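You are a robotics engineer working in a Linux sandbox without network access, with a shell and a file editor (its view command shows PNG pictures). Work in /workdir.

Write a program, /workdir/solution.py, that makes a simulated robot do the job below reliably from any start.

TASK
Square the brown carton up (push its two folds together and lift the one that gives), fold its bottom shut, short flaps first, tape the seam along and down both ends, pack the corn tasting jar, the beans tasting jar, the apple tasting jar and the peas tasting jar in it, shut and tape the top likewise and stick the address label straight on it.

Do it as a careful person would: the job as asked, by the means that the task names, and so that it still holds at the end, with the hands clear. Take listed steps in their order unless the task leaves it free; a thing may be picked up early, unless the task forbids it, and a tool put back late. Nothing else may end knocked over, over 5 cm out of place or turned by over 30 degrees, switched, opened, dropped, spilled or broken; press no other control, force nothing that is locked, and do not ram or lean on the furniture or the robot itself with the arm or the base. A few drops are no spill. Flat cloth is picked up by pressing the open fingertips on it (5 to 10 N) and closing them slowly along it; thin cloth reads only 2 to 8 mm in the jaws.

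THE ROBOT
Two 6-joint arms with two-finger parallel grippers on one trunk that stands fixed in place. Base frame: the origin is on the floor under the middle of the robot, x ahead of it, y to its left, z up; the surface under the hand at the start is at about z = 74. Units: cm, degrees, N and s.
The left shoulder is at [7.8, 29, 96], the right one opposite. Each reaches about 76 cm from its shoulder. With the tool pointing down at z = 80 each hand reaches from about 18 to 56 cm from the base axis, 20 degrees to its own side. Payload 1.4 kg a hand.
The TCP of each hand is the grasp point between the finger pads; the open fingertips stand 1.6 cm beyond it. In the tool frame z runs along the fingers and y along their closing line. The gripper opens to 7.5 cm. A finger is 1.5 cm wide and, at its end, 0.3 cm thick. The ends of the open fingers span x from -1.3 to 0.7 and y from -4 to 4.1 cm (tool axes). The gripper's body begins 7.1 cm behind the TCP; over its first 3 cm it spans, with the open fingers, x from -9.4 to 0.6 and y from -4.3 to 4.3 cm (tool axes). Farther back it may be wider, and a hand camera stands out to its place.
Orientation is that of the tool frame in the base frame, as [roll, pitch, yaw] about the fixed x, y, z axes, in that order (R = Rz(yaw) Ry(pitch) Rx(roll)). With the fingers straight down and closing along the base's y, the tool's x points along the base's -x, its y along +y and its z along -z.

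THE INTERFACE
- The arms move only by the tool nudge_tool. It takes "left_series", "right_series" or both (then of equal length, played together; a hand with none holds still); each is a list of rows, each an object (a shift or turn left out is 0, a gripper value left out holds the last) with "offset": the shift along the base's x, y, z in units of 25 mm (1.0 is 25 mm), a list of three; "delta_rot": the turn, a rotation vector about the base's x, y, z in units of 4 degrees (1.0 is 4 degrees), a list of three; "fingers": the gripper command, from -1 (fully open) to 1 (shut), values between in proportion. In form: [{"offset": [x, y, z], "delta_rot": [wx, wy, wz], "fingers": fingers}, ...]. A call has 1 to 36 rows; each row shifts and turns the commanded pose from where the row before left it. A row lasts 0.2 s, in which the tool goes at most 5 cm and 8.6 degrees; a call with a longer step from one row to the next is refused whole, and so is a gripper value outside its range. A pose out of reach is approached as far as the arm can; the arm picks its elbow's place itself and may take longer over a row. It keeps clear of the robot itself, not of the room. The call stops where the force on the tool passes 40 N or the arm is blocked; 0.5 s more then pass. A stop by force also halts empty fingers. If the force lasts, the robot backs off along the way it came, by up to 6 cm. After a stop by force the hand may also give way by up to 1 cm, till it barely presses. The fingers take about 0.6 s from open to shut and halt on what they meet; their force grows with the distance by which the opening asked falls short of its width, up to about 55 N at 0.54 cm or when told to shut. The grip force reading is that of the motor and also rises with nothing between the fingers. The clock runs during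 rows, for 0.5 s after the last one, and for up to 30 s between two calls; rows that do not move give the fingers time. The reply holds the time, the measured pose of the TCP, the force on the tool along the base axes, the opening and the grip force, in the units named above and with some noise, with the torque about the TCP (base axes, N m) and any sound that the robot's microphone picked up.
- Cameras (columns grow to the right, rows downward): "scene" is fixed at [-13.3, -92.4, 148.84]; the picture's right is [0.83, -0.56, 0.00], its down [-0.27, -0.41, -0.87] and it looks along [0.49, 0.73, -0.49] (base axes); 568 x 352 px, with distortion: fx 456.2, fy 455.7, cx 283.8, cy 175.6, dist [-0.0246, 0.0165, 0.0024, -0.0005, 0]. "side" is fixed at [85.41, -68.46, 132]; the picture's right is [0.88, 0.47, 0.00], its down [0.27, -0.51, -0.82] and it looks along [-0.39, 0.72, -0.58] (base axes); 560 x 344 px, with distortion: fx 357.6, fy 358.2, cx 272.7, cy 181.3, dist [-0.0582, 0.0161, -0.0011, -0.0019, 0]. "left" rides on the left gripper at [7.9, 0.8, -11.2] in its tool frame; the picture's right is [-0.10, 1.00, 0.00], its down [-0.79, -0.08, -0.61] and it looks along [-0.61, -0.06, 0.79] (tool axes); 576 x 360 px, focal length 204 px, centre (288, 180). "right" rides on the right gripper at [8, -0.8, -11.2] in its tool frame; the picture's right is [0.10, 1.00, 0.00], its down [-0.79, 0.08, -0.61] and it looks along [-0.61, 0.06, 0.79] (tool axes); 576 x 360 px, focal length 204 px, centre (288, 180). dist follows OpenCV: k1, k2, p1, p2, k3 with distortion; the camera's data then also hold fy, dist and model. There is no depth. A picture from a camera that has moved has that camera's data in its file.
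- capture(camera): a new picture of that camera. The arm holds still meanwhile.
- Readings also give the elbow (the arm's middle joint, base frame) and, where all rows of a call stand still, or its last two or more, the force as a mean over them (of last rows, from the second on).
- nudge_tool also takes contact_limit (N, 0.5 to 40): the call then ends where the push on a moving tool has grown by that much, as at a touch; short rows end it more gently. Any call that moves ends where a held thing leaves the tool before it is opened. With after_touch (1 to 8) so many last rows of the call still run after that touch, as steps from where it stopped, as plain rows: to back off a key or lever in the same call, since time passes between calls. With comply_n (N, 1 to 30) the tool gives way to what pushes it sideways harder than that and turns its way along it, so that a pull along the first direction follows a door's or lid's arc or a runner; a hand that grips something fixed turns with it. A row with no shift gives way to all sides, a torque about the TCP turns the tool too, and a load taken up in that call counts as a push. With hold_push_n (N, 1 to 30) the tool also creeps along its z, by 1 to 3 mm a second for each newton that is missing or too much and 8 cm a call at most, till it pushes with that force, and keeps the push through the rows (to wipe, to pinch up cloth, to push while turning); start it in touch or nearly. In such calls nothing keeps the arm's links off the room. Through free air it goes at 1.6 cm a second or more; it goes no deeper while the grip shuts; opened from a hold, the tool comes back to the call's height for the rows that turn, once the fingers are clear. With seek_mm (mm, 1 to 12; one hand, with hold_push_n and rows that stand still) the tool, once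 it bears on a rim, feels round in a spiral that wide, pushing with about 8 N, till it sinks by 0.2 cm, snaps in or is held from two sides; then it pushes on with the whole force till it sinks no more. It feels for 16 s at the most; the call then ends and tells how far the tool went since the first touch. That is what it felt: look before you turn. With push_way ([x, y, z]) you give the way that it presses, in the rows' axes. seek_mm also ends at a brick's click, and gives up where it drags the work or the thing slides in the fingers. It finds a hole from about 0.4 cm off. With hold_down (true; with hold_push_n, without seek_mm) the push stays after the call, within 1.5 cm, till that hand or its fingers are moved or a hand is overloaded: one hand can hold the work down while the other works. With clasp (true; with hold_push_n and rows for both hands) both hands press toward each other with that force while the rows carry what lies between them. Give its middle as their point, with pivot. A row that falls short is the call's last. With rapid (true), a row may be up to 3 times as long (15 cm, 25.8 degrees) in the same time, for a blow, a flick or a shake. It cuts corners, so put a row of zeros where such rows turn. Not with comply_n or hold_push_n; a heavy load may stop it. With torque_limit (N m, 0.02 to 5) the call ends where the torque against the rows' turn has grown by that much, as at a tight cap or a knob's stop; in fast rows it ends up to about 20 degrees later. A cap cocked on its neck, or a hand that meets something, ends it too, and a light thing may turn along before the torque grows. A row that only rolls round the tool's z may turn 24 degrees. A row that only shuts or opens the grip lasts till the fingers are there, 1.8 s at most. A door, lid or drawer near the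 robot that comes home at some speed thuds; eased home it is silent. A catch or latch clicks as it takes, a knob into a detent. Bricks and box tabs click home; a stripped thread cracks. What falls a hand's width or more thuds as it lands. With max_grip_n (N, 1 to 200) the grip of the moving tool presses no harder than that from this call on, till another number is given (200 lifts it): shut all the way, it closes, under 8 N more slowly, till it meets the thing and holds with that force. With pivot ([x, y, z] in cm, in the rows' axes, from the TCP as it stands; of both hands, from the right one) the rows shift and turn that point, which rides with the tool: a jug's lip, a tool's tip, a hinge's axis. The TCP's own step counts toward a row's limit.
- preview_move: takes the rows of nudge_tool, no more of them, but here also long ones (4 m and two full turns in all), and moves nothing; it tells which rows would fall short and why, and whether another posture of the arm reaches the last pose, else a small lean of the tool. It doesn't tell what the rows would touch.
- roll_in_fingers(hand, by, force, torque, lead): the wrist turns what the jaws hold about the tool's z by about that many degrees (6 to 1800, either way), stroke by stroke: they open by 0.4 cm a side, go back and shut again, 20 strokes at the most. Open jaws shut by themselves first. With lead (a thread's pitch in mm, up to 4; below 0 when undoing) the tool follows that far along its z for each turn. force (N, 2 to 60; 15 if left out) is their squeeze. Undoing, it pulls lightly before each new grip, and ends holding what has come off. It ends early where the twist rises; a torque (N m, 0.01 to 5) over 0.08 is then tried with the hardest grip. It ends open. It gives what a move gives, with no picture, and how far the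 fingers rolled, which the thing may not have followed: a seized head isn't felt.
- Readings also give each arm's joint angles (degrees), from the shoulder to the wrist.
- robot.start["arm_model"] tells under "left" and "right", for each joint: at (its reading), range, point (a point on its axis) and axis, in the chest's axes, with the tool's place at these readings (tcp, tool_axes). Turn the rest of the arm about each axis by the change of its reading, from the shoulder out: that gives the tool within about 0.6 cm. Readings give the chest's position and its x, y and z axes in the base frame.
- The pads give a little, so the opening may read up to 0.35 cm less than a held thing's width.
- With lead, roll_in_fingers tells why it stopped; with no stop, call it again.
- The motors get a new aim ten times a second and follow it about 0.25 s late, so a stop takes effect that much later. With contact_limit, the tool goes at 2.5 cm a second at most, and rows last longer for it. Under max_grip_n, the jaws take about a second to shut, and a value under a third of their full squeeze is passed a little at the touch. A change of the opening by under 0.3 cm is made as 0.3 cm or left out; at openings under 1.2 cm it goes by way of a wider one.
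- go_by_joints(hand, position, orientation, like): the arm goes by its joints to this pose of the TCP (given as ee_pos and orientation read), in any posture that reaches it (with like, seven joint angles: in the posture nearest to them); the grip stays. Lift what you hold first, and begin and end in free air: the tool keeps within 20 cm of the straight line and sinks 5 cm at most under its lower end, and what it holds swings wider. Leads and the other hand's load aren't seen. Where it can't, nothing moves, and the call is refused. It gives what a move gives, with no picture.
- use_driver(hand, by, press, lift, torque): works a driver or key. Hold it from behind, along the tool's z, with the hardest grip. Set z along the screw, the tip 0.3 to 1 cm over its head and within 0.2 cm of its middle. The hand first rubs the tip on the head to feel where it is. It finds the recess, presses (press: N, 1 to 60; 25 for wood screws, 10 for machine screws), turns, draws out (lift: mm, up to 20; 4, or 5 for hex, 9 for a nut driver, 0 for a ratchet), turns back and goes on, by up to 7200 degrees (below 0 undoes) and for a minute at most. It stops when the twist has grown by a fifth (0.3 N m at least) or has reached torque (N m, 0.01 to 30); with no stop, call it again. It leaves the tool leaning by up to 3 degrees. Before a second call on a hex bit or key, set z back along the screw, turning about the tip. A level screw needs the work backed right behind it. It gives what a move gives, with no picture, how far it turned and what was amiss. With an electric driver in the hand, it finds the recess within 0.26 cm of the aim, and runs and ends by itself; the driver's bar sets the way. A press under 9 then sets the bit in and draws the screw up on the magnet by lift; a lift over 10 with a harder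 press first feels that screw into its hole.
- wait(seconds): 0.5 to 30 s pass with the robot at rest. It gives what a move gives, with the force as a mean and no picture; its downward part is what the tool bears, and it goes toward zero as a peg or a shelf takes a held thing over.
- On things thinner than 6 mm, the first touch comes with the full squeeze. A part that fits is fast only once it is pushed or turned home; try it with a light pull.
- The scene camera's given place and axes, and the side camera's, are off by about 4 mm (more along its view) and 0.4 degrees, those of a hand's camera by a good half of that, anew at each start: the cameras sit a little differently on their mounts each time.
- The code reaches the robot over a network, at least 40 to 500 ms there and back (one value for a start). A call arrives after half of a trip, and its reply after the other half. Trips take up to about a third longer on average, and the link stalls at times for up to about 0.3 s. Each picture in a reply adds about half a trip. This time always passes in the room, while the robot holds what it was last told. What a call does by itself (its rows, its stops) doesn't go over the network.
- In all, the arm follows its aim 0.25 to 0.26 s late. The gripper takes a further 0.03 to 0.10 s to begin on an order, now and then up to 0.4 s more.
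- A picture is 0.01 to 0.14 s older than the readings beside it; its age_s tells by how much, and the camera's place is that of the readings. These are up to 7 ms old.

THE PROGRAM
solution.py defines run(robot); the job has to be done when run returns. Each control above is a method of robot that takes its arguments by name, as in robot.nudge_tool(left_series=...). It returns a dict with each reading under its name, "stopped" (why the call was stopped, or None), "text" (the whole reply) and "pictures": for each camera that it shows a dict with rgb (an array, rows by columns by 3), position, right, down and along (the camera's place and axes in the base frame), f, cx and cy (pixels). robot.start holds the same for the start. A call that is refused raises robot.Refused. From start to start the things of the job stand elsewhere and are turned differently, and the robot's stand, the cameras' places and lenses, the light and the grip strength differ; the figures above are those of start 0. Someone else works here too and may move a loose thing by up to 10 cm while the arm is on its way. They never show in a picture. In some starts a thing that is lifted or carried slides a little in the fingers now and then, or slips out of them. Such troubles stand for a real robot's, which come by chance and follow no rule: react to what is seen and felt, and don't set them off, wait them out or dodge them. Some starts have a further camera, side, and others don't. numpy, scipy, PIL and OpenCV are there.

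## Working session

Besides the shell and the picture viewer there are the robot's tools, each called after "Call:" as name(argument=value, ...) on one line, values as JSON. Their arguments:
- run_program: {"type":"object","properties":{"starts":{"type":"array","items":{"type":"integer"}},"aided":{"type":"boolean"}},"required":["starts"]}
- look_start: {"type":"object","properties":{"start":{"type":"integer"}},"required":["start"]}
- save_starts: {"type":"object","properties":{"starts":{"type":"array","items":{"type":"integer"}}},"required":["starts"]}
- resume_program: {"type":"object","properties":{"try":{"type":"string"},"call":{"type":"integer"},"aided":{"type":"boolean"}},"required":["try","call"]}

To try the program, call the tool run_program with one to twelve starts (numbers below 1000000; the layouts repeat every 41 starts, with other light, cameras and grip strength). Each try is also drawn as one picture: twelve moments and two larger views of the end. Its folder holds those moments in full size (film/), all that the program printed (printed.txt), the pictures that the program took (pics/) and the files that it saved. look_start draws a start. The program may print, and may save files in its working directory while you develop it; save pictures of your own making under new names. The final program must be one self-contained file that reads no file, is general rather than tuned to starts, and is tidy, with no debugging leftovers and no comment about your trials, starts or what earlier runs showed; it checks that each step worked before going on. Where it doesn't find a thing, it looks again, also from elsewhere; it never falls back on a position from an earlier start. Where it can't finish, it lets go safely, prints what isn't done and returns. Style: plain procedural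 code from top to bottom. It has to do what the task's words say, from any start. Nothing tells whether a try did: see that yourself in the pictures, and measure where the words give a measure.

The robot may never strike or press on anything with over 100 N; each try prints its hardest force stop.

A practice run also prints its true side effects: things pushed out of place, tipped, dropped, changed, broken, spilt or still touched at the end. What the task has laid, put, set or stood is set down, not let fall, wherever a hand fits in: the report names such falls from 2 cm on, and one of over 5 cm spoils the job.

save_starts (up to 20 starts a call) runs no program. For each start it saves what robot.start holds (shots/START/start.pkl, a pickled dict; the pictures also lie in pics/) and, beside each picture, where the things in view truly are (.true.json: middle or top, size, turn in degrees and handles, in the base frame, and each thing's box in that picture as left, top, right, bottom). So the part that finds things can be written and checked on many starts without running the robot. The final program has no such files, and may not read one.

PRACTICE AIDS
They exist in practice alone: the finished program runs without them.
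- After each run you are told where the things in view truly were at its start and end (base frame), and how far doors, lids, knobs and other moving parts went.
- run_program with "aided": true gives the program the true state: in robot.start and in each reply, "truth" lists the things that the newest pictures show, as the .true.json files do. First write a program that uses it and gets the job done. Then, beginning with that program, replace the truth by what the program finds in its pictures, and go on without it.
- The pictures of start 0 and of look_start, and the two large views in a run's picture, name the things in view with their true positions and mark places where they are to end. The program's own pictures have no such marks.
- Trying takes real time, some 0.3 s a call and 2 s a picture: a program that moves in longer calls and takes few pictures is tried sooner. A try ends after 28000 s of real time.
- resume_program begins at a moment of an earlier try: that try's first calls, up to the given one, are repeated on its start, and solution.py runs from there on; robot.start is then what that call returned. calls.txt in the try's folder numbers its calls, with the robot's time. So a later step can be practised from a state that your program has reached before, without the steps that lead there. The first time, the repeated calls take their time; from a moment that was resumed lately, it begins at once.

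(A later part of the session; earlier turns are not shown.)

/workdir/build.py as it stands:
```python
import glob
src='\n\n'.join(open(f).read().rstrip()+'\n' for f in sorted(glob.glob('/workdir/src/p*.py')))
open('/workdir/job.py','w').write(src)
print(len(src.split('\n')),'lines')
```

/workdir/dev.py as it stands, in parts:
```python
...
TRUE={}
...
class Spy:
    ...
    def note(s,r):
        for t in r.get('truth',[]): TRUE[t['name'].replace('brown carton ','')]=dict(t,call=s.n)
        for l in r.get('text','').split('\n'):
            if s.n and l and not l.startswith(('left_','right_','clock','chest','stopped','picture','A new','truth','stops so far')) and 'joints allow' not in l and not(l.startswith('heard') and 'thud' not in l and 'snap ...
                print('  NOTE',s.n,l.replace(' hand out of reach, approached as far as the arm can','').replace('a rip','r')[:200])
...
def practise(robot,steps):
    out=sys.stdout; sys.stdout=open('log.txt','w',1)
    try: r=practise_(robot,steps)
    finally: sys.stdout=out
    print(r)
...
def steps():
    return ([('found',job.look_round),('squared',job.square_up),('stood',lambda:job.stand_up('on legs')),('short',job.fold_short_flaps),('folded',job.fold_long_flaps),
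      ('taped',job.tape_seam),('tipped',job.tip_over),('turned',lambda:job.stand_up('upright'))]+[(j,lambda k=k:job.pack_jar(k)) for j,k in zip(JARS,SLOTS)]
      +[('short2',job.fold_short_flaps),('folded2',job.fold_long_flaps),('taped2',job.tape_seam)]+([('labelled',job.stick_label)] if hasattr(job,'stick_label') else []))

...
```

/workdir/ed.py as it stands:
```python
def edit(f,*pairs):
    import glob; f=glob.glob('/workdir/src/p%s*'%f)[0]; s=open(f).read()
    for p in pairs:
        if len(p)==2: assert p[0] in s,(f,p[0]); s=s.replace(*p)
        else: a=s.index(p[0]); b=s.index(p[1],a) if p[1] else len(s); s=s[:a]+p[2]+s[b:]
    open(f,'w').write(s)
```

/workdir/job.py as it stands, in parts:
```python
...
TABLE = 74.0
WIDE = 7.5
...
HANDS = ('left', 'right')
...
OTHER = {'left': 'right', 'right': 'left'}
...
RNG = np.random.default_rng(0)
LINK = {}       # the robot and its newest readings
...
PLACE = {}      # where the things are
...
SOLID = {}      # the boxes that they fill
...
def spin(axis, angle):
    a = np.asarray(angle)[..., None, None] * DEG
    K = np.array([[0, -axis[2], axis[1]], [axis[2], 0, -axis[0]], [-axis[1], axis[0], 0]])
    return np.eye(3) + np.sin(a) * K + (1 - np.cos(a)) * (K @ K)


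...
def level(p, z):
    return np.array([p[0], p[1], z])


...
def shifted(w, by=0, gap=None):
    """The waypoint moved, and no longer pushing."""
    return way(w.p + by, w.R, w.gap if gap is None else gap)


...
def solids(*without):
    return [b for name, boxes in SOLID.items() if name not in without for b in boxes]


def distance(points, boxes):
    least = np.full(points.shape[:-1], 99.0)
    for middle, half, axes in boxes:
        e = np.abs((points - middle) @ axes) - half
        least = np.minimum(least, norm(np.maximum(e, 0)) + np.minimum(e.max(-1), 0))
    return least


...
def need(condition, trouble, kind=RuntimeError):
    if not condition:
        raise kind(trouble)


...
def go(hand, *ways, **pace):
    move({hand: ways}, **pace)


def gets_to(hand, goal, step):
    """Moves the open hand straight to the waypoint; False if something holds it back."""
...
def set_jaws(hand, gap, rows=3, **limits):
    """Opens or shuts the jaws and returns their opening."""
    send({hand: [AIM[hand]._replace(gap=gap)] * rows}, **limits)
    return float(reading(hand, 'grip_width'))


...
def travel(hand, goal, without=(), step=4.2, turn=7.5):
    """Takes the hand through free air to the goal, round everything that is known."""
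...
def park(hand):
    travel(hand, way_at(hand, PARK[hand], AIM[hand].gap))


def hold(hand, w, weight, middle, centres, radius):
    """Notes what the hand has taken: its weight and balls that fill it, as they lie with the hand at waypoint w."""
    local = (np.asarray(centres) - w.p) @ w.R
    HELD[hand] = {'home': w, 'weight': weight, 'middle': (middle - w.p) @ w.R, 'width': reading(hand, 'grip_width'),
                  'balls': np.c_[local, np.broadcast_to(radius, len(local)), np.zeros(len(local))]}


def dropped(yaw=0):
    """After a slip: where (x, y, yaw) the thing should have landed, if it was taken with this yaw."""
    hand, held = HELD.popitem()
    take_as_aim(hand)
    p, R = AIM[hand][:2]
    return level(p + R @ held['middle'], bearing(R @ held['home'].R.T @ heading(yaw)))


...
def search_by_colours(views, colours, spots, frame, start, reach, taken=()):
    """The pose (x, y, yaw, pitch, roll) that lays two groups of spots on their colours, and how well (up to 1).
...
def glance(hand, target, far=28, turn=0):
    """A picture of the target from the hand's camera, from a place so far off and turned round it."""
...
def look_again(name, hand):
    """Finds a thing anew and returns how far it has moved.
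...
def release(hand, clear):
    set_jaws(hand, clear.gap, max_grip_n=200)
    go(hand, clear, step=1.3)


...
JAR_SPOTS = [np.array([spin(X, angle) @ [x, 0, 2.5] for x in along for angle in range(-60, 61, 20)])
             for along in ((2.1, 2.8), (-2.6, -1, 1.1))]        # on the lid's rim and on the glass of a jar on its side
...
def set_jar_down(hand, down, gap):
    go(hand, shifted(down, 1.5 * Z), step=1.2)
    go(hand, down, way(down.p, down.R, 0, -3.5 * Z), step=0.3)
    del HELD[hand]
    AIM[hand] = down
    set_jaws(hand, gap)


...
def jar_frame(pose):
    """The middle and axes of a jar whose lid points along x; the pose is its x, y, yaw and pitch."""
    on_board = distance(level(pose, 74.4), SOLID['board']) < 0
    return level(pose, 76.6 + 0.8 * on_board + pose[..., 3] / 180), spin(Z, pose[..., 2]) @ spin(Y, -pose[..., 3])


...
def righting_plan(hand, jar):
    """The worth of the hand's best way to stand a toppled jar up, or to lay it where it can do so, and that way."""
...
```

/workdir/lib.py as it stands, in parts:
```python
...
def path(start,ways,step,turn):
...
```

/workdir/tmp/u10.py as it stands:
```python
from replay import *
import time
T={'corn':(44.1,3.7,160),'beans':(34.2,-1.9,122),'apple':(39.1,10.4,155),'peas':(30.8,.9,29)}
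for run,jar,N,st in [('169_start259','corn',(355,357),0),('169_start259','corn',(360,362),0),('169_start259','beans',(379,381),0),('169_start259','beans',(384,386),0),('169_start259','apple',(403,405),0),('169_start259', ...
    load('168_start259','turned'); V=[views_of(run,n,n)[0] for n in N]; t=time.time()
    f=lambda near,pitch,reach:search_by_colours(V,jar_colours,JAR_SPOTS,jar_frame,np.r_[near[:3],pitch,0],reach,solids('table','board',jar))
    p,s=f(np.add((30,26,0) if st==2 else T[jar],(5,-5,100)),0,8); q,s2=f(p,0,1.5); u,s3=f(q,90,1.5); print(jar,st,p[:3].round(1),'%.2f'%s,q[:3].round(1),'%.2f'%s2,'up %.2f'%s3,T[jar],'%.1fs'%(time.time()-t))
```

```bash
cd /workdir && python3 - <<'E'
from ed import edit
edit('p1',("    return np.array([p[0], p[1], z])\n","    return np.asarray(p)[..., :2] @ [X, Y] + np.multiply.outer(z, Z)\n"))
E
python3 build.py; time ./py tmp/u10.py; sed -n 90,215p src/p4_find.py
```

```text
2579 lines
        lambda u, v: (within(u - 20, v + 2, 20, 2) | within(u - 2, v + 30, 2, 30),
                      within(u - 18, v, 22, 4) | within(u, v + 28, 4, 32)), 61, range(-14, 15, 2),
        (pieces([(40, 0, TABLE), (0, 0, TABLE), (0, -100, TABLE)], [8, 25]), np.zeros((0, 3, 3))), []),
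}


def footing(place):
    """Where a jar's shape begins: lower if it stands off the board."""
    return level(place, -0.8 * ('board' in SOLID and distance(level(place, 74.4), SOLID['board']) > 0))


def shape_at(kind, place):
    return placed(KINDS[kind].shape, footing(place) if kind == 'jar' else level(place, 0), spin(Z, place[2]))


def search(views, kind, middle, reach, taken=()):
    """Roughly where (x, y, yaw) near the middle the sign of this kind of thing stands out most in its pattern."""
    height, sign, pattern, size, yaws = KINDS[kind][:5]
    grid, tone = plan_view(views, level(middle, height), np.add(reach, size))
    values, rim = sign(*np.moveaxis(tone, -1, 0)).astype(np.float32), int(size / GRAIN)
    cells = grid[:2 * rim + 1, :2 * rim + 1] - grid[rim, rim]
    places = grid[rim:-rim, rim:-rim, :2].reshape(-1, 2)
    barred = sum(norm(places - place[:2]) < 4 for place in taken)
    found = []
    for yaw in yaws:
        inside, around = pattern(cells @ heading(yaw), cells @ heading(yaw + 90))
        around = around & ~inside
        weights = (inside / inside.sum() - around / around.sum()).astype(np.float32)
        match = cv2.matchTemplate(values, weights, cv2.TM_CCORR).ravel() - 9 * barred
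        found.append((match.max(), *places[match.argmax()], yaw))
    return np.array(max(found)[1:])


def search_by_colours(views, colours, spots, frame, start, reach, taken=()):
    """The pose (x, y, yaw, pitch, roll) that lays two groups of spots on their colours, and how well (up to 1).

    It keeps the pitch and roll of the start, and stays out of the boxes that are taken.
    """
    def agreement(view):
        _, red, yellow = np.moveaxis(view['tone'] - LINK['wood'][view['camera']], -1, 0)
        agrees = np.select([mask[..., None] for mask in colours(red, yellow)], [[1, 0], [0, 1]], -0.2)
        return cv2.blur((agrees * (view['clear'] > 990)[..., None]).astype(np.float32), (5, 5))

    pictures, poses = [agreement(view) for view in views], np.array([start])
    for count, spread in [(20000, reach)] + [(1000, 0.36 * reach * 0.75 ** k) for k in range(12)]:
        changes = RNG.normal(0, spread, (count, 5)) * [1, 1, 112 / reach, 0, 0]
        poses = np.r_[poses, poses[RNG.integers(len(poses), size=count)] + changes]
        origins, axes = frame(poses)
        scores = np.mean([sample(picture[..., k], project(view, origins[:, None] + group @ axes.swapaxes(1, 2))).mean(1)
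                          for view, picture in zip(views, pictures) for k, group in enumerate(spots)], 0)
        scores -= distance(level(poses, TABLE + 3), taken) < 1.5
        poses = poses[np.argsort(-scores)[:40]]
    return poses[0], scores.max()


def settle(views, kind, place):
    """Exactly where it lies, and how well its edges agree."""
    spread = [0.6, 0.6, 0 if kind == 'jar' else 3]
    turns = {'flat carton': (0, 180), 'gun': (-9, 0, 9)}.get(kind, (0,))
    place, score = max((fit(views, lambda x: shape_at(kind, x), place + turn * Z, spread, (1, 0.3)) for turn in turns),
                       key=lambda result: result[1])
    points = shape_at(kind, place)[0].mean(1)
    framed = np.any([(sample(v['clear'], project(v, points)) > 0) & (depth(v, points) > 3) for v in views], axis=0)
    return place, score * min(1, framed.mean() / 0.75) ** 2


def locate(views, kind, middle, reach, taken=(), tries=3):
    """The best fitting of the likeliest few places, and its score."""
    taken, found = list(taken), []
    for _ in range(tries):
        taken.append(search(views, kind, middle, reach, taken))
        found.append(settle(views, kind, taken[-1]))
        if found[-1][1] > 0.36:
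            break
    return max(found, key=lambda result: result[1])


def calibrate(views, matches, things):
    """Refines the faults by the edges of things (kind, place) whose sizes and heights are known."""
    def middles(x):
        return np.concatenate([shape_at(kind, place)[0].mean(1) for (kind, _), place in zip(things, x.reshape(-1, 3))])

    def misfit(x):
        points = middles(x)
        off = [(dot(project(v, points[seen]), normal) - found) / v['focus'][0] / DEG for v, seen, normal, found in marks]
        return np.concatenate([mismatch(views, matches)] + off)

    x = np.concatenate([place for _, place in things])
    for span, tolerances in ((8, (0.8, 0.5, 0.3, 0.3)), (4, (0.3, 0.2, 0.15, 0.15)), (3, (0.15, 0.12, 0.12, 0.12))):
        shape = joined([shape_at(kind, place) for (kind, _), place in zip(things, x.reshape(-1, 3))])
        marks, offsets = [], np.arange(-span, span + 1)
        for view in views:
            seen, normal, strength = profiles(view, shape, span)
            peak = offsets[np.argmax(strength * np.exp(-(offsets / span) ** 2), axis=1)]
            strength = strength * (np.abs(offsets - peak[:, None]) < 2) + 1e-9
            found = dot(project(view, shape[0][seen].mean(1)), normal) + strength @ offsets / strength.sum(1)
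            sharp = strength.max(1) > 0.2
            marks.append((view, seen[sharp], normal[sharp], found[sharp]))
        x = adjust(views, misfit, tolerances, x, [1, 1, 3] * len(things))
    return x.reshape(-1, 3)


def placard_box(views, matches):
    """The leaning placard at the back of the table, from the spots on it that two pictures show."""
    at, (a, b) = sight_lines(views, matches)
    across = np.cross(b, np.cross(a, b))
    spots = at[0] + a * (dot(at[1] - at[0], across) / (dot(a, across) + 1e-9))[:, None] - TABLE * Z
    sure = (np.abs(mismatch(views, matches)) < 0.15) & (norm(across) > 0.15)
    spots = spots[sure & (np.abs(spots - [80, -20, 17]) < [32, 45, 11]).all(1)]
    need(len(spots) > 10, 'the back of the table is not seen', Missing)
    found = []
    for yaw in range(-45, 46):
        local = spots @ spin(Z, yaw) @ spin(Y, 31)
        close = np.exp(-((local[:, :1] - local[:, 0]) / 0.6) ** 2)
        found.append((close.sum(1).max(), yaw, local[close[close.sum(1).argmax()] > 0.2]))
    _, yaw, local = max(found)
    axes, (low, high) = spin(Z, yaw) @ spin(Y, 31), np.percentile(local[:, 1], [2, 98])
    plane = np.median(local[:, 0])
    middle = [plane + 3, (low + high) / 2, plane * np.tan(31 * DEG) + 15]
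    return box(axes @ middle + TABLE * Z, [3, max(22.5, 41 - (high - low) / 2), 16], axes)


def survey(scatter=0):
    """Pictures of the whole table, taken from joint angles that are scattered by so many degrees."""
    SOLID['table'] = [box([60, 0, TABLE - 10], [60, 120, 10])]
    SOLID['wall'] = [box([50, 48, 100], [80, 10, 60])]Traceback (most recent call last):
  File "<stdin>", line 2, in <module>
  File "/workdir/ed.py", line 2, in edit
    import glob; f=glob.glob('/workdir/src/p%s*'%f)[0]; s=open(f).read()
                   ~~~~~~~~~~~~~~~~~~~~~~~~~~~~~~~~^^^
IndexError: list index out of range
Traceback (most recent call last):
  File "/workdir/tmp/u10.py", line 7, in <module>
    p,s=f(np.add((30,26,0) if st==2 else T[jar],(5,-5,100)),0,8); q,s2=f(p,0,1.5); u,s3=f(q,90,1.5); print(jar,st,p[:3].round(1),'%.2f'%s,q[:3].round(1),'%.2f'%s2,'up %.2f'%s3,T[jar],'%.1fs'%(time.time()-t))
        ~^^^^^^^^^^^^^^^^^^^^^^^^^^^^^^^^^^^^^^^^^^^^^^^^^^^^^^^
  File "/workdir/tmp/u10.py", line 6, in <lambda>
    f=lambda near,pitch,reach:search_by_colours(V,jar_colours,JAR_SPOTS,jar_frame,np.r_[near[:3],pitch,0],reach,solids('table','board',jar))
                              ~~~~~~~~~~~~~~~~~^^^^^^^^^^^^^^^^^^^^^^^^^^^^^^^^^^^^^^^^^^^^^^^^^^^^^^^^^^^^^^^^^^^^^^^^^^^^^^^^^^^^^^^^^^^^^
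  File "/workdir/job.py", line 881, in search_by_colours
    origins, axes = frame(poses)
                    ~~~~~^^^^^^^
  File "/workdir/job.py", line 2301, in jar_frame
    on_board = distance(level(pose, 74.4), SOLID['board']) < 0
                        ~~~~~^^^^^^^^^^^^
  File "/workdir/job.py", line 81, in level
    return np.array([p[0], p[1], z])
           ~~~~~~~~^^^^^^^^^^^^^^^^^
ValueError: setting an array element with a sequence. The requested array has an inhomogeneous shape after 1 dimensions. The detected shape was (3,) + inhomogeneous part.

real	0m2.148s
user	0m0.860s
sys	0m0.169s
```

```bash
cd /workdir && python3 - <<'E'
from ed import edit
edit('1',("    return np.array([p[0], p[1], z])\n","    return np.asarray(p)[..., :2] @ [X, Y] + np.multiply.outer(z, Z)\n"))
E
python3 build.py; time ./py tmp/u10.py; grep -n -A28 "^def glance\|^def look_again\|^def note" src/p4_find.py | cut -c1-150; ls runs/169_start259/pics | tail -14
```

```text
2579 lines
corn 0 [ 43.1   4.1 159.6] 0.79 [ 43.1   4.1 159.8] 0.79 up 0.41 (44.1, 3.7, 160) 0.7s
corn 0 [ 43.2   3.4 156.1] 0.76 [ 43.2   3.4 156.3] 0.76 up 0.42 (44.1, 3.7, 160) 0.8s
beans 0 [ 33.2  -1.4 121.8] 0.77 [ 33.2  -1.4 121.5] 0.77 up 0.40 (34.2, -1.9, 122) 0.8s
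beans 0 [ 33.5  -1.8 127.6] 0.76 [ 33.5  -1.8 128.1] 0.76 up 0.52 (34.2, -1.9, 122) 0.7s
apple 0 [ 38.1  10.7 154.4] 0.76 [ 38.1  10.7 154.4] 0.76 up 0.43 (39.1, 10.4, 155) 1.0s
apple 0 [ 38.4  10.3 158.7] 0.74 [ 38.4  10.3 158.7] 0.74 up 0.40 (39.1, 10.4, 155) 0.8s
peas 0 [30.5  1.1 24.2] 0.64 [30.5  1.1 24.2] 0.64 up 0.59 (30.8, 0.9, 29) 1.9s
peas 1 [ 9.   9.  80.2] 0.50 [  6.8   8.4 124.6] 0.50 up 0.50 (30.8, 0.9, 29) 0.9s
peas 2 [26.2 25.7 10.4] 0.76 [26.2 25.7 10. ] 0.76 up 0.80 (30.8, 0.9, 29) 1.2s
234:def note(name, place):
235-    axes = spin(Z, place[2])
236-    PLACE[name] = np.array(place, float)
237-    SOLID[name] = [box(level(place, 0) + axes @ middle, half, axes) for middle, half in KINDS[kind_of(name)].boxes]
238-
239-
240-def name_jars(views, places):
241-    """The places in the order of JARS: peas are greenest, beans reddest, and corn is yellower than apple."""
242-    tones = [plan_view(views, level(place, TABLE + 2.5), 1.4)[1].mean((0, 1)) for place in places]
243-    peas, *rest, beans = sorted(range(4), key=lambda k: tones[k][1])
244-    apple, corn = sorted(rest, key=lambda k: tones[k][2])
245-    return [places[k] for k in (corn, beans, apple, peas)]
246-
247-
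248-def find_things(views):
249-    matches = match_features(views)
250-    adjust(views, lambda _: mismatch(views, matches), (3, 3, 2, 1.5, 1, 0.7, 0.5, 0.35, 0.25, 0.2) + (0.15,) * 5)
251-    learn_wood(views)
252-    things = []
253-    for kind, middle, reach in (('corner', (23, 54), 20), ('flat carton', (43, -18), 24), ('label', (54, 12), 22),
254-                                ('gun', (45, -48), 19), ('board', (37, 16), (16, 22))):
255-        place, score = locate(views, kind, middle, reach)
256-        need(score > 0.25 or kind in ('corner', 'board'), 'the %s is not found' % kind, Missing)
257-        things.append((kind, place))
258-    board, jars = things[-1][1], []
259-    for _ in JARS:
260-        place, score = locate(views, 'jar', board, 15, jars, tries=6)
261-        need(score > 0.2, 'a jar is not found', Missing)
262-        jars.append(place)
--
286:def glance(hand, target, far=28, turn=0):
287-    """A picture of the target from the hand's camera, from a place so far off and turned round it."""
288-    ahead, now = bearing(target - SHOULDER[hand]) + turn, AIM[hand]
289-
290-    def plan(side, slope, roll):
291-        R = tool(ahead + side, 72 - slope, roll)
292-        return [way(target - R @ ([7.9, 0, -11.2] + far * spin(Y, -22) @ Z), R, now.gap if hand in HELD else WIDE)]
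293-
294-    def cost(side, slope, roll):
295-        return (abs(side) + abs(slope - 55) + abs(roll) / 2) / 100
296-
297-    best, _ = choose(hand, plan, product((-40, -20, 0, 20, 40), (30, 42, 55, 68), (-40, 0, 40)), solids(), cost,
298-                     enough=3, other=[AIM[OTHER[hand]]])
299-    travel(hand, plan(*best)[0])
300-    return look(hand)
301-
302-
303:def look_again(name, hand):
304-    """Finds a thing anew and returns how far it has moved.
305-
306-    If the view from where the hand is leaves doubt, it searches from farther off and checks each find from near by.
307-    """
308-    def with_fixed(view):
309-        return [view] + (fixed_views() if kind == 'flat carton' else [])
310-
311-    kind, before, taken = kind_of(name), PLACE[name], []
312-    height, size, sure = KINDS[kind].height, KINDS[kind].reach, 0.43 if kind in ('jar', 'gun') else 0.35
313-    if kind == 'jar':
314-        origin, axes = carton_frame()
315-        taken = [PLACE[jar] for jar in JARS if jar != name and jar in PLACE] + [origin + axes @ level(s, 0) for s in SLOTS]
316-    views = with_fixed(look(hand))
317-    place, score = settle(views, kind, before)
318-    if score < sure:
319-        place, score = locate(views, kind, before, 13, taken)
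320-    for doubts, turn in enumerate((0, 35, -35, 70, -70, None)):
321-        if score > sure - 0.03 * np.sqrt(doubts):
322-            note(name, place)
323-            return norm((place - before) * [1, 1, 0.2])
324-        need(turn is not None, 'the %s is lost from sight' % kind)
325-        taken += [place] * bool(doubts and score < sure - 0.12 and kind == 'jar')
326-        place = locate(with_fixed(glance(hand, level(before, height), 34, turn)), kind, before, 13 + doubts, taken, 5)[0]
327-        place, score = settle(with_fixed(glance(hand, level(place, height), 17 + 0.65 * size, -turn / 2)), kind, place)
328-
329-
330-def stays(moved):
331-    """Whether a look shows a thing where it was thought to be; a small difference is checked by a second look."""
--
374:def note_carton(state, stance=None):
375-    if stance:
376-        CARTON.update(stance=stance, taped=False)
377-    CARTON['state'] = np.array(state, float)
378-    SOLID['carton'] = carton_boxes(CARTON['state'])
379-
380-
381-def likeliest_fold(views, state, flap):
382-    """The flap's angle in the state, unless its rim lies clearly better on the pictures' edges at another."""
383-    def shape(angle):
384-        return carton_model(np.where(np.arange(8) == 4 + flap, angle, state))
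385-
386-    def worth(angle):
387-        edges, faces = shape(angle)
388-        seen, _, strength = map(np.concatenate, zip(*[profiles(view, (edges[rim], faces), 1) for view in views]))
389-        return (lever[rim][seen] @ strength.max(1) + 1.6) / (lever[rim][seen].sum() + 8)
390-
391-    lever = norm(shape(0)[0].mean(1) - shape(60)[0].mean(1)) / FLAP
392-    rim, fold = lever > 0.3, state[4 + flap]
393-    to_beat = max(0.26, *[worth(fold + change) for change in range(-6, 7, 2)]) + 0.1
394-    return max([(to_beat, fold)] + [(worth(angle), angle) for angle in range(-50, 81, 2) if to_beat < 0.55])[1]
395-
396-
397-def fit_carton(views, guess, spread, yaws):
398-    """The carton's state and its score; if the guess fits badly, it is also tried shifted and turned by these yaws."""
399-    state, score = fit(views, carton_model, guess, spread)
400-    if score < 0.38:
401-        starts = [guess + np.r_[r * heading(a) + yaw * Z, np.zeros(5)]
402-                  for r, step in ((0, 360), (4.5, 60), (9, 36)) for a in range(0, 360, step) for yaw in yaws]
433_right.json
433_right.png
437_left.json
437_left.png
441_left.json
441_left.png
451_left.json
451_left.png
453_left.json
453_left.png
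456_right.json
456_right.png
458_right.json
458_right.png
real	0m10.212s
user	0m7.405s
sys	0m0.880s
```

```bash
cd /workdir && grep -n "Missing" src/*.py | cut -c1-140; grep -n -B3 -A3 "except Missing\|except (.*Missing" src/*.py | cut -c1-140; cat ed.py; grep -n -A8 "^def release" src/*.py; grep "==" runs/169_start259/log.txt
```

```text
src/p1_arm.py:299:class Missing(RuntimeError):
src/p4_find.py:199:    need(len(spots) > 10, 'the back of the table is not seen', Missing)
src/p4_find.py:256:        need(score > 0.25 or kind in ('corner', 'board'), 'the %s is not found' % kind, Missing)
src/p4_find.py:261:        need(score > 0.2, 'a jar is not found', Missing)
src/p4_find.py:276:        except Missing as trouble:
src/p4_find.py-273-    for scatter in (0, 6, 10):
src/p4_find.py-274-        try:
src/p4_find.py-275-            return find_things(survey(scatter))
src/p4_find.py:276:        except Missing as trouble:
src/p4_find.py-277-            last = trouble
src/p4_find.py-278-    raise last
src/p4_find.py-279-
def edit(f,*pairs):
    import glob; f=glob.glob('/workdir/src/p%s*'%f)[0]; s=open(f).read()
    for p in pairs:
        if len(p)==2: assert p[0] in s,(f,p[0]); s=s.replace(*p)
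        else: a=s.index(p[0]); b=s.index(p[1],a) if p[1] else len(s); s=s[:a]+p[2]+s[b:]
    open(f,'w').write(s)
src/p5_square.py:314:def release(hand, clear):
src/p5_square.py-315-    set_jaws(hand, clear.gap, max_grip_n=200)
src/p5_square.py-316-    go(hand, clear, step=1.3)
src/p5_square.py-317-
src/p5_square.py-318-
src/p5_square.py-319-def drawing_ways(flap, goal, folds):
src/p5_square.py-320-    """The right hand's way down to a long flap, on with it through these folds to the goal (x, y, yaw), and off."""
src/p5_square.py-321-    def plan(lean):
src/p5_square.py-322-        ways = []
== lcorn n363 t613
== lbeans n387 t649
== lapple n411 t686
```

```bash
cd /workdir && python3 - <<'E'
from ed import edit
edit('4',("need(turn is not None, 'the %s is lost from sight' % kind)","need(turn is not None, 'the %s is lost from sight' % kind, Missing)"),
('''    """The pose (x, y, yaw, pitch, roll) that lays two groups of spots on their colours, and how well (up to 1).

    It keeps the pitch and roll of the start, and stays out of the boxes that are taken.
''','''    """The pose that lays two groups of spots on their colours, and how well (up to 1).

    Only the x, y and yaw of the start are changed, and the pose stays out of the boxes that are taken.
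'''),
('''        changes = RNG.normal(0, spread, (count, 5)) * [1, 1, 112 / reach, 0, 0]
        poses = np.r_[poses, poses[RNG.integers(len(poses), size=count)] + changes]
''','''        poses = np.r_[poses, poses[RNG.integers(len(poses), size=count)]]
        poses[-count:, :3] += RNG.normal(0, spread, (count, 3)) * [1, 1, 112 / reach]
'''))
edit('9',('def jar_frame(pose):','def righting_plan','''def toppled_frame(place):
    """The middle and axes of a jar on its side; its lid points along x."""
    on_board = distance(level(place, 74.4), SOLID['board']) < 0
    return level(place, 76.6 + 0.8 * on_board), spin(Z, place[..., 2])


def jar_colours(red, yellow):
    return yellow > 0.4, np.minimum(red, yellow) < -0.25


def see_toppled_jar(hand, jar):
    """Notes where the jar lies on its side, with the bearing of its lid."""
    place, views = PLACE[jar], []
    for far, reach in ((32, 8), (22, 1.5)):
        views += [glance(hand, level(place, TABLE + 3), far, turn) for turn in (-25, 25)]
        place, score = search_by_colours(views, jar_colours, JAR_SPOTS, toppled_frame, place, reach,
                                         solids('table', 'board', jar))
    need(score > 0.56, 'the jar is lost from sight')
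    note(jar, place)


'''),
('def right_jar(jar):','def slot_ways','''def right_jar(hand, jar, above, at, down, clear):
    """Takes a toppled jar along these waypoints to stand it up, or to lay it ready for that."""
    park(OTHER[hand])
    travel(hand, above)
    if gets_to(hand, at, 0.7) and 4.3 < set_jaws(hand, 0, 5, max_grip_n=200) < 5.7:
        hold(hand, at, 1.5, at.p, [at.p], 3.2)
        del SOLID[jar]
        go(hand, shifted(at, 3 * Z, 0), step=1)
        travel(hand, shifted(down, 3 * Z), step=3)
        set_jar_down(hand, down, WIDE)
        note(jar, level(down.p, 0))
        go(hand, clear, step=1.3)
    else:
        release(hand, above)


def regain_jar(hand, jar):
    """Finds a jar that has fallen, and stands it up if it has toppled."""
    for _ in range(5):
        try:
            glance(hand, level(PLACE[jar], TABLE + 4))
            look_again(jar, hand)
            return
        except Missing:
            see_toppled_jar(hand, jar)
        _, hand, ways = max(righting_plan(hand, jar) for hand in HANDS)
        try:
            right_jar(hand, jar, *ways)
        except Slip:
            note(jar, dropped())
    need(False, 'the %s jar cannot be stood up again' % jar)


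'''))
E
python3 build.py; cat tmp/sol248.py; echo; sed -n '505,527p' runs/167_start259/calls.txt | cut -c1-150; ls runs/168_start259/state*; grep == runs/168_start259/log.txt
cat > solution.py <<'F'
import sys,os; sys.path.insert(0,'/workdir'); os.environ['FROM']='169_start259'
from dev import *
def spy():
    s0,r0,l0=job.see_toppled_jar,job.right_jar,job.look_again
    def T(j): t=TRUE[j+' tasting jar']; return {k:t[k] for k in t if k in('centre','yaw','tilt','call','size')}
    def s(h,j):
        s0(h,j); print('toppled',LINK['robot'].n,j,PLACE[j],T(j))
    def r(h,j,*w):
        print('right',LINK['robot'].n,h,j,w[1].p,w[1].R[:,2],w[2].p,w[2].R[:,2]); r0(h,j,*w)
    def l(j,h):
        x=l0(j,h); print('standing',LINK['robot'].n,j,PLACE[j],T(j)); return x
    job.see_toppled_jar,job.right_jar,job.look_again=s,r,l
def run(robot):
    spy()
    practise(robot,steps()[:8]+[('lapple',None)]+[('r'+j,lambda j=j,h=h:(park(OTHER[h]),regain_jar(h,j))) for j,h in (('beans','right'),('apple','left'),('corn','right'))])
F
```

```text
2576 lines
import sys,os; sys.path.insert(0,'/workdir')
from dev import *
import dev
def restore(robot):
    S,L,n,t=pickle.load(open('/workdir/runs/165_start248/state_taped.pkl','rb'))
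    for k in STATE: getattr(job,k).clear(); getattr(job,k).update(S[k])
    LINK.update(L,robot=robot,now=robot.start); CARTON['taped']=False; robot.n=robot.moved=236
    for h in HANDS:
        SENT[h]=(np.array(robot.start[h+'_ee_pos'])+0.3*Z,Rotation.from_euler('xyz',robot.start[h+'_orientation'],degrees=True).as_matrix())+tuple(SENT[h][2:]); take_as_aim(h)
    PLACE['gun home']=PLACE['gun']; R0=tool(0,30); p,R=AIM['right'][:2]
    PLACE['gun']=level(p+R@(np.array([9.5,1.85,0.8])@R0),bearing(R@R0.T@X)); print('predicted',PLACE['gun'],p,R@R0.T); del SOLID['gun']
    return 'folded'
dev.restore=restore
def run(robot):
    log_checks(); s0=job.search_fallen_gun; f0=job.fit
    def s(*a):
        r=s0(*a); print('search',r[0].round(1),'%.2f'%r[1]); return r
    job.search_fallen_gun=s
    def f(v,m,g,*a):
        r=f0(v,m,g,*a)
        if len(g)==5: print('fit n%d'%LINK['robot'].n,r[0].round(1),'%.2f'%r[1],{k:v for k,v in TRUE.get('red tape gun',{}).items() if k not in('name','box','size')})
        return r
    job.fit=f
    practise(robot,steps()[:6])

505 837.5 s nudge_tool
506 839.3 s nudge_tool
507 842.1 s nudge_tool
508 843.7 s nudge_tool
509 845.8 s nudge_tool
510 847.0 s nudge_tool
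511 848.9 s nudge_tool
512 851.3 s nudge_tool
513 854.9 s nudge_tool
514 855.0 s capture
515 855.2 s capture
516 856.1 s nudge_tool
517 857.8 s nudge_tool
518 859.6 s nudge_tool
519 859.7 s capture
520 861.6 s nudge_tool
521 863.4 s nudge_tool
522 864.2 s nudge_tool
523 865.3 s nudge_tool
524 865.4 s capture
525 865.6 s capture
526 867.1 s nudge_tool
527 867.2 s capture
runs/168_start259/state_folded.pkl
runs/168_start259/state_found.pkl
runs/168_start259/state_short.pkl
runs/168_start259/state_squared.pkl
runs/168_start259/state_stood.pkl
runs/168_start259/state_taped.pkl
runs/168_start259/state_tipped.pkl
runs/168_start259/state_turned.pkl
== found n46 t74
== squared n86 t151
== stood n112 t187
== short n148 t246
== folded n196 t325
== taped n291 t481
== tipped n312 t532
== turned n339 t578
```

Call:
resume_program(try="169_start259", call=411, aided=true)

```text
start 259: the program ran to its end; ended at 794 s after 88 calls; force stops 0; side effects: none; picture: runs/170_start259/film.png
truly, at the start (base frame, cm): brown carton middle [32.4, 1.0, 74.2], turned -92.0 degrees; corn tasting jar middle [22.3, 36.4, 77.9], turned -96.0 degrees; brown carton inside top [28.4, 1.1, 81.1], turned -92.0 degrees; beans tasting jar middle [21.3, 27.4, 77.9], turned -96.0 degrees; apple tasting jar middle [30.9, 35.4, 77.9], turned -96.0 degrees; peas tasting jar middle [29.9, 26.5, 77.9], turned -96.0 degrees; address label middle [45.7, 21.6, 81.5], turned -101.0 degrees; brown carton left bottom flap middle [24.9, 4.0, 74.8], turned to 0.0 degrees (shut 90.0, open 0.0); brown carton front bottom flap middle [24.4, 1.3, 74.2], turned to 0.0 degrees (shut 90.0, open 0.0); brown carton left wall middle [32.5, 3.7, 74.8], turned to 2.0 degrees (shut 90.0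, open 0.0); tasting jar board middle [26.1, 31.4, 74.4], turned -96.0 degrees; brown carton back bottom flap middle [23.9, -12.2, 75.0], turned to 0.0 degrees (shut 90.0, open 0.0); brown carton back wall middle [31.9, -12.5, 75.0], turned to 178.0 degrees (shut 90.0, open 0.0); brown carton left top flap middle [40.1, 3.4, 74.8], turned to 0.0 degrees (shut 90.0, open 0.0); brown carton front top flap middle [40.4, 0.7, 74.2], turned to 0.0 degrees (shut 90.0, open 0.0); black hose plug middle [46.6, 38.8, 75.6], turned -31.0 degrees
truly, at the end (base frame, cm): brown carton middle [46.1, -23.7, 78.7], turned -175.0 degrees; corn tasting jar middle [43.9, 3.2, 76.5], turned -110.0 degrees; brown carton inside top [45.5, -16.8, 74.8], turned -175.0 degrees; beans tasting jar middle [34.2, -1.9, 76.6], turned -148.0 degrees; apple tasting jar middle [24.4, 13.0, 77.1], turned -154.0 degrees; peas tasting jar middle [29.9, 26.5, 77.9], turned -96.0 degrees; address label middle [45.7, 21.6, 81.5], turned -101.0 degrees; brown carton back top flap middle [44.9, -9.9, 86.7], turned to 1.3 degrees (shut 90.0, open 0.0); brown carton right top flap middle [35.8, -17.6, 86.4], turned to -1.1 degrees (shut 90.0, open 0.0); brown carton back wall middle [44.9, -9.9, 78.7], turned to 90.2 degrees (shut 90.0, open 0.0); brown carton left top flap middle [55.1, -15.9, 86.4], turned to 1.3 degrees (shut 90.0, open 0.0); brown carton right wall middle [35.9, -17.6, 78.7], turned to 89.8 degrees (shut 90.0, open 0.0); brown carton front top flap middle [46.1, -23.7, 86.7], turned to -0.5 degrees (shut 90.0, open 0.0); brown carton back bottom flap middle [45.2, -13.3, 74.2], turned to 90.2 degrees (shut 90.0, open 0.0); brown carton right bottom flap middle [39.3, -17.3, 74.6],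 turned to 89.9 degrees (shut 90.0, open 0.0); brown carton left wall middle [55.2, -15.9, 78.7], turned to 89.8 degrees (shut 90.0, open 0.0)
truly, parts that move: brown carton left bottom flap turns from 90 (shut) to 0 (open) degrees: 0 at the start, 0 to 89.9 on the way, 89.9 at the end; brown carton front bottom flap turns from 90 (shut) to 0 (open) degrees: 0 at the start, 0 to 90.2 on the way, 90.2 at the end; brown carton left wall turns from 90 (shut) to 0 (open) degrees: 2 at the start, 2 to 89.8 on the way, 89.8 at the end; brown carton back bottom flap turns from 90 (shut) to 0 (open) degrees: 0 at the start, 0 to 90.2 on the way, 90.2 at the end; brown carton back wall turns from 90 (shut) to 0 (open) degrees: 178 at the start, 90.2 to 178 on the way, 90.2 at the end; brown carton left top flap turns from 90 (shut) to 0 (open) degrees: 0 at the start, 0 to 1.3 on the way, 1.3 at the end; brown carton front top flap turns from 90 (shut) to 0 (open) degrees: 0 at the start, -0.5 to 0 on the way, -0.5 at the end; brown carton right top flap turns from 90 (shut) to 0 (open) degrees: -1.1 at the start, -1.1 to -1.1 on the way, -1.1 at the end
FAILED rcorn n494 RuntimeError("a place is out of the right hand's reach") regain_jar:2363 see_toppled_jar:2313 glance:1043 travel:438
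```

```bash
cd /workdir && cat runs/170_start259/log.txt | cut -c1-220; cat runs/170_start259/trace.txt | cut -c1-130 | grep -v "settle jar 1 .* 0\.[012][0-9]$"; ls runs/170_start259/pics/*.png | xargs -n1 basename | tr '\n' ' '
```

```text
standing 419 beans [32.63 -3.43  0.  ] {'centre': [34.2, -1.9, 76.6], 'size': [5.2, 5.2, 6.2], 'yaw': -148.0, 'tilt': 90, 'call': 419}
== rbeans n420 t694
toppled 452 apple [ 37.77  10.96 156.09] {'centre': [38.7, 10.6, 76.6], 'size': [5.2, 5.2, 6.2], 'yaw': -113.0, 'tilt': 90, 'call': 452}
right 452 left apple [37.77 10.96 76.6 ] [ 0.68 -0.3  -0.67] [23.  14.  77.4] [-0.48  0.21 -0.85]
standing 465 apple [23.82 13.22  0.  ] {'centre': [24.4, 13.0, 77.1], 'size': [5.2, 5.2, 6.2], 'yaw': -154.0, 'tilt': 0, 'call': 465}
== rapple n466 t758
FAILED rcorn n494 RuntimeError("a place is out of the right hand's reach") regain_jar:2363 see_toppled_jar:2313 glance:1043 travel:438
== failed n495 t793
end n499 t793 est 45.1 -16.5 y4 s90 3 2 1 -1 | true d0.4 -0.2 0.0 r0 0 0 s89 1 1 -1 0
412 travel l tip[32.6 27.3 96.2] d[-0.2 -0.1 -0. ] F[0 0 0] T[0. 0. 0.] w7.5
413 travel r tip[32.6 -3.3 90.8] d[ 0.1  0.2 -0.2] F[1 3 0] T[-0.  0.  0.] w7.5
415 settle jar 1 [32.9 -2.7  0. ] 0.40
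416 travel r tip[27.7 -8.  97.5] d[-0.1  0.2 -0. ] F[2 1 1] T[0. 0. 0.] w7.5
417 settle jar 1 [32.3 -3.1  0. ] 0.33
418 travel r tip[31.1 -3.8 86.2] d[-0.1 -0.1 -0.1] F[ 0 -1  0] T[-0.  0. -0.] w7.5
419 settle jar 1 [32.6 -3.4  0. ] 0.41
421 travel r tip[ 31.8 -39.2  96. ] d[ 0.1  0.1 -0. ] F[0 0 0] T[-0. -0.  0.] w7.5
422 travel l tip[32.2 14.  89.5] d[-0.3 -0.2 -0.3] F[0 0 1] T[-0.  0. -0.] w7.5
424 settle jar 1 [37.7 11.3  0. ] 0.36
424 settle jar 1 [37.6 11.4  0. ] 0.35
424 settle jar 1 [33.   0.3  0. ] 0.30
425 travel l tip[29.2 15.9 97.2] d[-0.1 -0.2 -0.3] F[ 0  0 -1] T[-0.  0.  0.] w7.5
426 settle jar 1 [37.3 10.9  0. ] 0.30
427 travel l tip[36.3 11.4 85.9] d[-0.  -0.  -0.4] F[-1  2  0] T[ 0.  0. -0.] w7.5
428 settle jar 1 [37.6 11.3  0. ] 0.36
429 travel l tip[27.9 10.  96.8] d[-0.1 -0.2 -0.7] F[ 0  0 -1] T[-0. -0. -0.] w7.5
431 travel l tip[27.7 22.5 86.4] d[ 0.2 -0.1  0.1] F[2 0 0] T[-0.  0. -0.] w7.5
433 travel l tip[33.9 20.1 97.3] d[ 0.1 -0.1 -0.2] F[-2  1 -2] T[-0.  0.  0.] w7.5
434 settle jar 1 [38.6 11.8  0. ] 0.34
434 settle jar 1 [42.  19.9  0. ] 0.30
435 travel l tip[37.3 11.9 86.3] d[-0.2 -0.1  0. ] F[0 0 2] T[ 0.1  0.  -0. ] w7.5
436 settle jar 1 [37.6 11.   0. ] 0.31
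437 travel l tip[28.4  7.4 97.1] d[-0.  -0.3 -0.4] F[ 1 -1 -1] T[-0. -0. -0.] w7.5
439 travel l tip[24.3 21.3 86.2] d[-0.1 -0.1 -0.1] F[1 0 1] T[0. 0. 0.] w7.5
441 travel l tip[36.1 21.  97.2] d[-0.3  0.  -0.2] F[-2  0 -1] T[ 0. -0.  0.] w7.5
442 settle jar 1 [38.8 11.9  0. ] 0.34
442 settle jar 1 [42.2 23.7  0. ] 0.30
443 travel l tip[37.5 11.6 86.3] d[-0.2 -0.2  0.1] F[-1  0  0] T[-0.  0. -0.] w7.5
445 travel l tip[33.  18.3 91.6] d[-0.  -0.  -0.3] F[0 0 1] T[ 0. -0.  0.] w7.5
447 travel l tip[29.  11.7 91.7] d[-0.2 -0.2 -0.2] F[ 0  1 -1] T[0. 0. 0.] w7.5
449 travel l tip[36.3 12.8 84. ] d[-0.  -0.2 -0.1] F[-2  1  1] T[-0.  0.  0.] w7.5
451 travel l tip[35.3 11.  84.1] d[ 0.1 -0.2 -0. ] F[-2  0 -1] T[-0. -0. -0.] w7.5
453 travel r tip[ 31.8 -39.2  96. ] d[ 0.1  0.1 -0. ] F[ 0  0 -1] T[-0. -0.  0.] w7.5
454 travel l tip[34.1 12.4 82. ] d[ 0.  -0.2 -0.2] F[ 1 -1 -1] T[ 0.  0. -0.] w7.5
455 gets_to l tip[38.7 10.5 75.3] d[-0.2  0.  -0.2] F[0 0 2] T[ 0.  0. -0.] w7.5
456 set_jaws l tip[38.8 10.4 75.4] d[-0.  -0.  -0.2] F[0 0 1] T[-0. -0.  0.] w5.0
457 right_jar l tip[38.8 10.5 78.4] d[-0.   0.  -0.1] F[ 1 -1 -2] T[ 0. -0.  0.] w5.0
458 travel l tip[22.  14.2 78.9] d[-0.2 -0.2 -0.1] F[-1  0 -1] T[-0.  0.  0.] w5.0
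459 set_jar_down l tip[22.  14.2 77.4] d[-0.2 -0.1 -0.1] F[ 0  0 -1] T[ 0. -0. -0.] w5.0
460 set_jar_down l tip[21.9 14.3 76.4] d[-0.3 -0.1  0.3] F[ 4 -3  5] T[-0.  0.  0.] w5.0
461 set_jaws l tip[21.9 14.2 76.1] d[-0.3 -0.1  0. ] F[-2  1  1] T[0. 0. 0.] w7.5
462 right_jar l tip[25.  12.9 82.6] d[-0.1 -0.1 -0.5] F[0 0 0] T[-0. -0.  0.] w7.5
463 travel l tip[20.3 16.2 90.8] d[-0.1 -0.2 -0.1] F[ 2 -1  0] T[ 0. -0.  0.] w7.5
465 settle jar 1 [23.8 13.2  0. ] 0.42
465 settle jar 1 [23.8 13.2  0. ] 0.45
467 travel l tip[32.5 27.3 96. ] d[-0.3 -0.1 -0.3] F[2 0 1] T[0. 0. 0.] w7.5
468 travel r tip[39.   0.1 89.6] d[-0.3  0.4 -0.3] F[-3 -2 -1] T[ 0.1  0.  -0. ] w7.5
471 travel r tip[36.2 -2.5 97.5] d[-0.2  0.2  0. ] F[-2  0 -2] T[ 0. -0.  0.] w7.5
472 settle jar 1 [41.8  2.6  0. ] 0.34
473 travel r tip[41.   2.1 86.4] d[-0.   0.2  0.1] F[-3 -2  0] T[0. 0. 0.] w7.5
474 settle jar 1 [41.7  2.8  0. ] 0.36
475 travel r tip[41.  -9.3 94.6] d[ 0.1 -0.1 -0.2] F[2 1 1] T[ 0.  -0.  -0.1] w7.5
477 travel r tip[41.9  0.8 86.5] d[-0.2 -0.2  0.2] F[-2 -1  0] T[0.  0.1 0. ] w7.5
478 settle jar 1 [43.1  2.2  0. ] 0.32
479 travel r tip[30.5  2.3 94.9] d[-0.1 -0.1  0.1] F[0 2 1] T[-0.  0.  0.] w7.5
481 travel r tip[28.1 16.  85.4] d[-0.1 -0.1  0.1] F[0 1 1] T[-0.   0.  -0.1] w7.5
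483 travel r tip[44.7 -9.7 94.4] d[ 0.3 -0.2 -0.4] F[-1 -1 -2] T[ 0. -0. -0.] w7.5
485 travel r tip[47.  8. 86.] d[-0.1  0.1  0.1] F[-2 -2 -1] T[-0.  0.  0.] w7.5
487 travel r tip[30.6  6.3 94.8] d[ 0.   0.3 -0. ] F[2 2 0] T[ 0.  0. -0.] w7.5
488 settle jar 1 [42.3  3.4  0. ] 0.30
489 travel r tip[42.1  2.3 86.4] d[-0.  -0.1  0.1] F[-1 -1 -1] T[ 0. -0.  0.] w7.5
490 settle jar 1 [42.2  2.5  0. ] 0.33
491 travel r tip[35.5  1.6 91.8] d[-0.1  0.1 -0.1] F[-1 -1  0] T[0. 0. 0.] w7.5
493 travel r tip[40.6 -4.3 92. ] d[ 0.1 -0.1  0. ] F[-2 -1 -1] T[ 0.  0. -0.] w7.5
464_right.png 465_right.png 467_right.png 469_right.png 473_left.png 474_left.png 476_left.png 478_left.png 480_left.png 482_left.png 484_left.png 487_left.png 489_left.png 491_left.png 493_left.png 495_left.png 497_left.png 499_left.png 501_left.png 503_left.png 516_left.png 517_left.png 521_right.png 522_right.png 524_right.png 526_right.png 528_right.png 530_right.png 532_right.png 534_right.png 536_right.png 538_right.png 540_right.png 542_right.png 545_right.png 547_right.png 549_left.png 550_right.png 551_scene.png 552_side.png 
```

```bash
cd /workdir && cat replay.py; sed -n 1,60p src/p4_find.py | grep -n -i "jar\|wood" ; grep -n -A8 "'jar': Kind" src/p4_find.py; cat src/p3_fit.py | sed -n 1,171p | grep -n "^def \|^[A-Z_]* =" ; R=runs/170_start259/pics; ./py mont.py tmp/a.png 3 0.8 $R/469_right.png $R/501_left.png $R/517_left.png $R/545_right.png $R/547_right.png $R/542_right.png
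```

```text
from mock import *
import glob,json
def captures(run):
    n=[int(l.split()[0]) for l in open('/workdir/runs/%s/calls.txt'%run) if 'capture' in l]; f=sorted(glob.glob('/workdir/runs/%s/pics/*.png'%run),key=lambda f:int(f.split('/')[-1].split('_')[0]))
    return dict(zip(n[::-1],f[::-1]))
def picture(f):
    d=json.load(open(f[:-4]+'.json')); d['rgb']=cv2.imread(f)[...,::-1].copy(); return f[:-4].split('_')[-1],d
def true_things(run,n): 
    f=captures(run)[n][:-4]+'.true.json'; return {t['name']:t for t in json.load(open(f))['things']}
LOOK=job.look
def views_of(run,a,b,gap=7.5):
    C=captures(run); M=LINK['robot']; P=[picture(C[n]) for n in sorted(C) if a<=n<=b]; out=[]; S={}
    if os.path.exists('/workdir/runs/%s/looks.pkl'%run):
        f=open('/workdir/runs/%s/looks.pkl'%run,'rb')
        while f.peek(1): x=pickle.load(f); S[x[0]]=x[1:]
    def pose(c,d):
        s=M.start; p0=s['pictures'][c]; R0=Rotation.from_euler('xyz',s[c+'_orientation'],degrees=True).as_matrix(); A=lambda d:Rotation.from_matrix(np.c_[d['right'],d['down'],d['along']]).as_matrix()
        R=A(d)@A(p0).T@R0; p=np.array(d['position'])-R@R0.T@(np.array(p0['position'])-s[c+'_ee_pos']); M.P[c]=(p,Rotation.from_matrix(R)); M.w[c]=gap; LINK['now']=M.reply(); SENT[c]=(p,R)
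    for c,d in P:
        if c in HANDS and len(P)<8: pose(c,d)
    for n,(c,d) in zip([n for n in sorted(C) if a<=n<=b],P):
        if n in S:
            LINK['now']=S[n][0]
            for k in STATE: getattr(job,k).clear(); getattr(job,k).update(S[n][1][k])
        elif c in HANDS: pose(c,d)
        M.capture=lambda camera:{'pictures':{c:d}}; out.append(LOOK(c))
    return out
def overlay(v,*shapes,scale=1):
    im=cv2.resize(v['rgb'][...,::-1],None,fx=scale,fy=scale)
    for sh,col in zip(shapes,((0,0,255),(0,255,0))):
        for e in sh[0][profiles(v,sh,3)[0]]: a,b=((project(v,e)+.5)*scale*16-8).astype(int); cv2.line(im,tuple(a),tuple(b),col,1,16,4)
    return im
24:        layers.append(np.where(seen[..., None], sample(view['tone'], pixels) - LINK['wood'][view['camera']], 99))
31:def learn_wood(views):
33:    LINK['wood'] = {camera: np.zeros(3) for camera in FAULT}
38:        LINK['wood'][camera] = np.median(tone[redness[len(tone) // 2:]], axis=0)
73:    'jar': Kind(
74-        81.0, lambda light, red, yellow: 0.5 * np.clip(light, -0.2, 1) - yellow,
75-        lambda u, v: (np.hypot(u, v) < 1.8, np.abs(np.hypot(u, v) - 2.5) < 0.4), 4, [0],
76-        joined([ring(81 * Z, 1.75), ring(81 * Z, 2.15), ring(80.8 * Z, 2.5)]), [((0, 0, 77.5), (2.5, 2.5, 3.5))]),
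77-    'label': Kind(
78-        81.5, lambda light, red, yellow: light,
79-        lambda u, v: (within(u, v, 5, 3), within(u - 3, v, 5.5, 5.8)), 11, range(-60, 61, 5),
80-        joined([block((0, 0, 81.5), (5, 3, 0.01)), block((3.55, 0, 77.6), (5.5, 6, 3.6))]),
81-        [((3.3, 0, 77.7), (5.9, 6, 3.75))]),
3:def pieces(corners, counts):
11:def joined(shapes):
16:def placed(shape, origin, axes):
20:def ring(middle, radius, count=12):
24:def block(middle, half):
36:def unblocked(eye, points, faces):
45:def profiles(view, shape, span):
69:def best_shift(strength, slopes, start, scale):
94:def fit(views, model, guess, spread, scales=(1, 0.4, 0.12)):
116:ARM_SPREAD = [0.5, 0.5, 0.5, 2.5, 2, 2] + [0.25] * 3 + [0.2] * 3 + [0.6, 0.4, 0.4] + [0.4, 0.6]
117:FAULT_SPREAD = np.array(2 * ARM_SPREAD + [0.4] * 12)
120:def match_features(views):
140:def sight_lines(views, matches):
146:def mismatch(views, matches):
154:def adjust(views, misfit, tolerances, x=(), spread=()):
```

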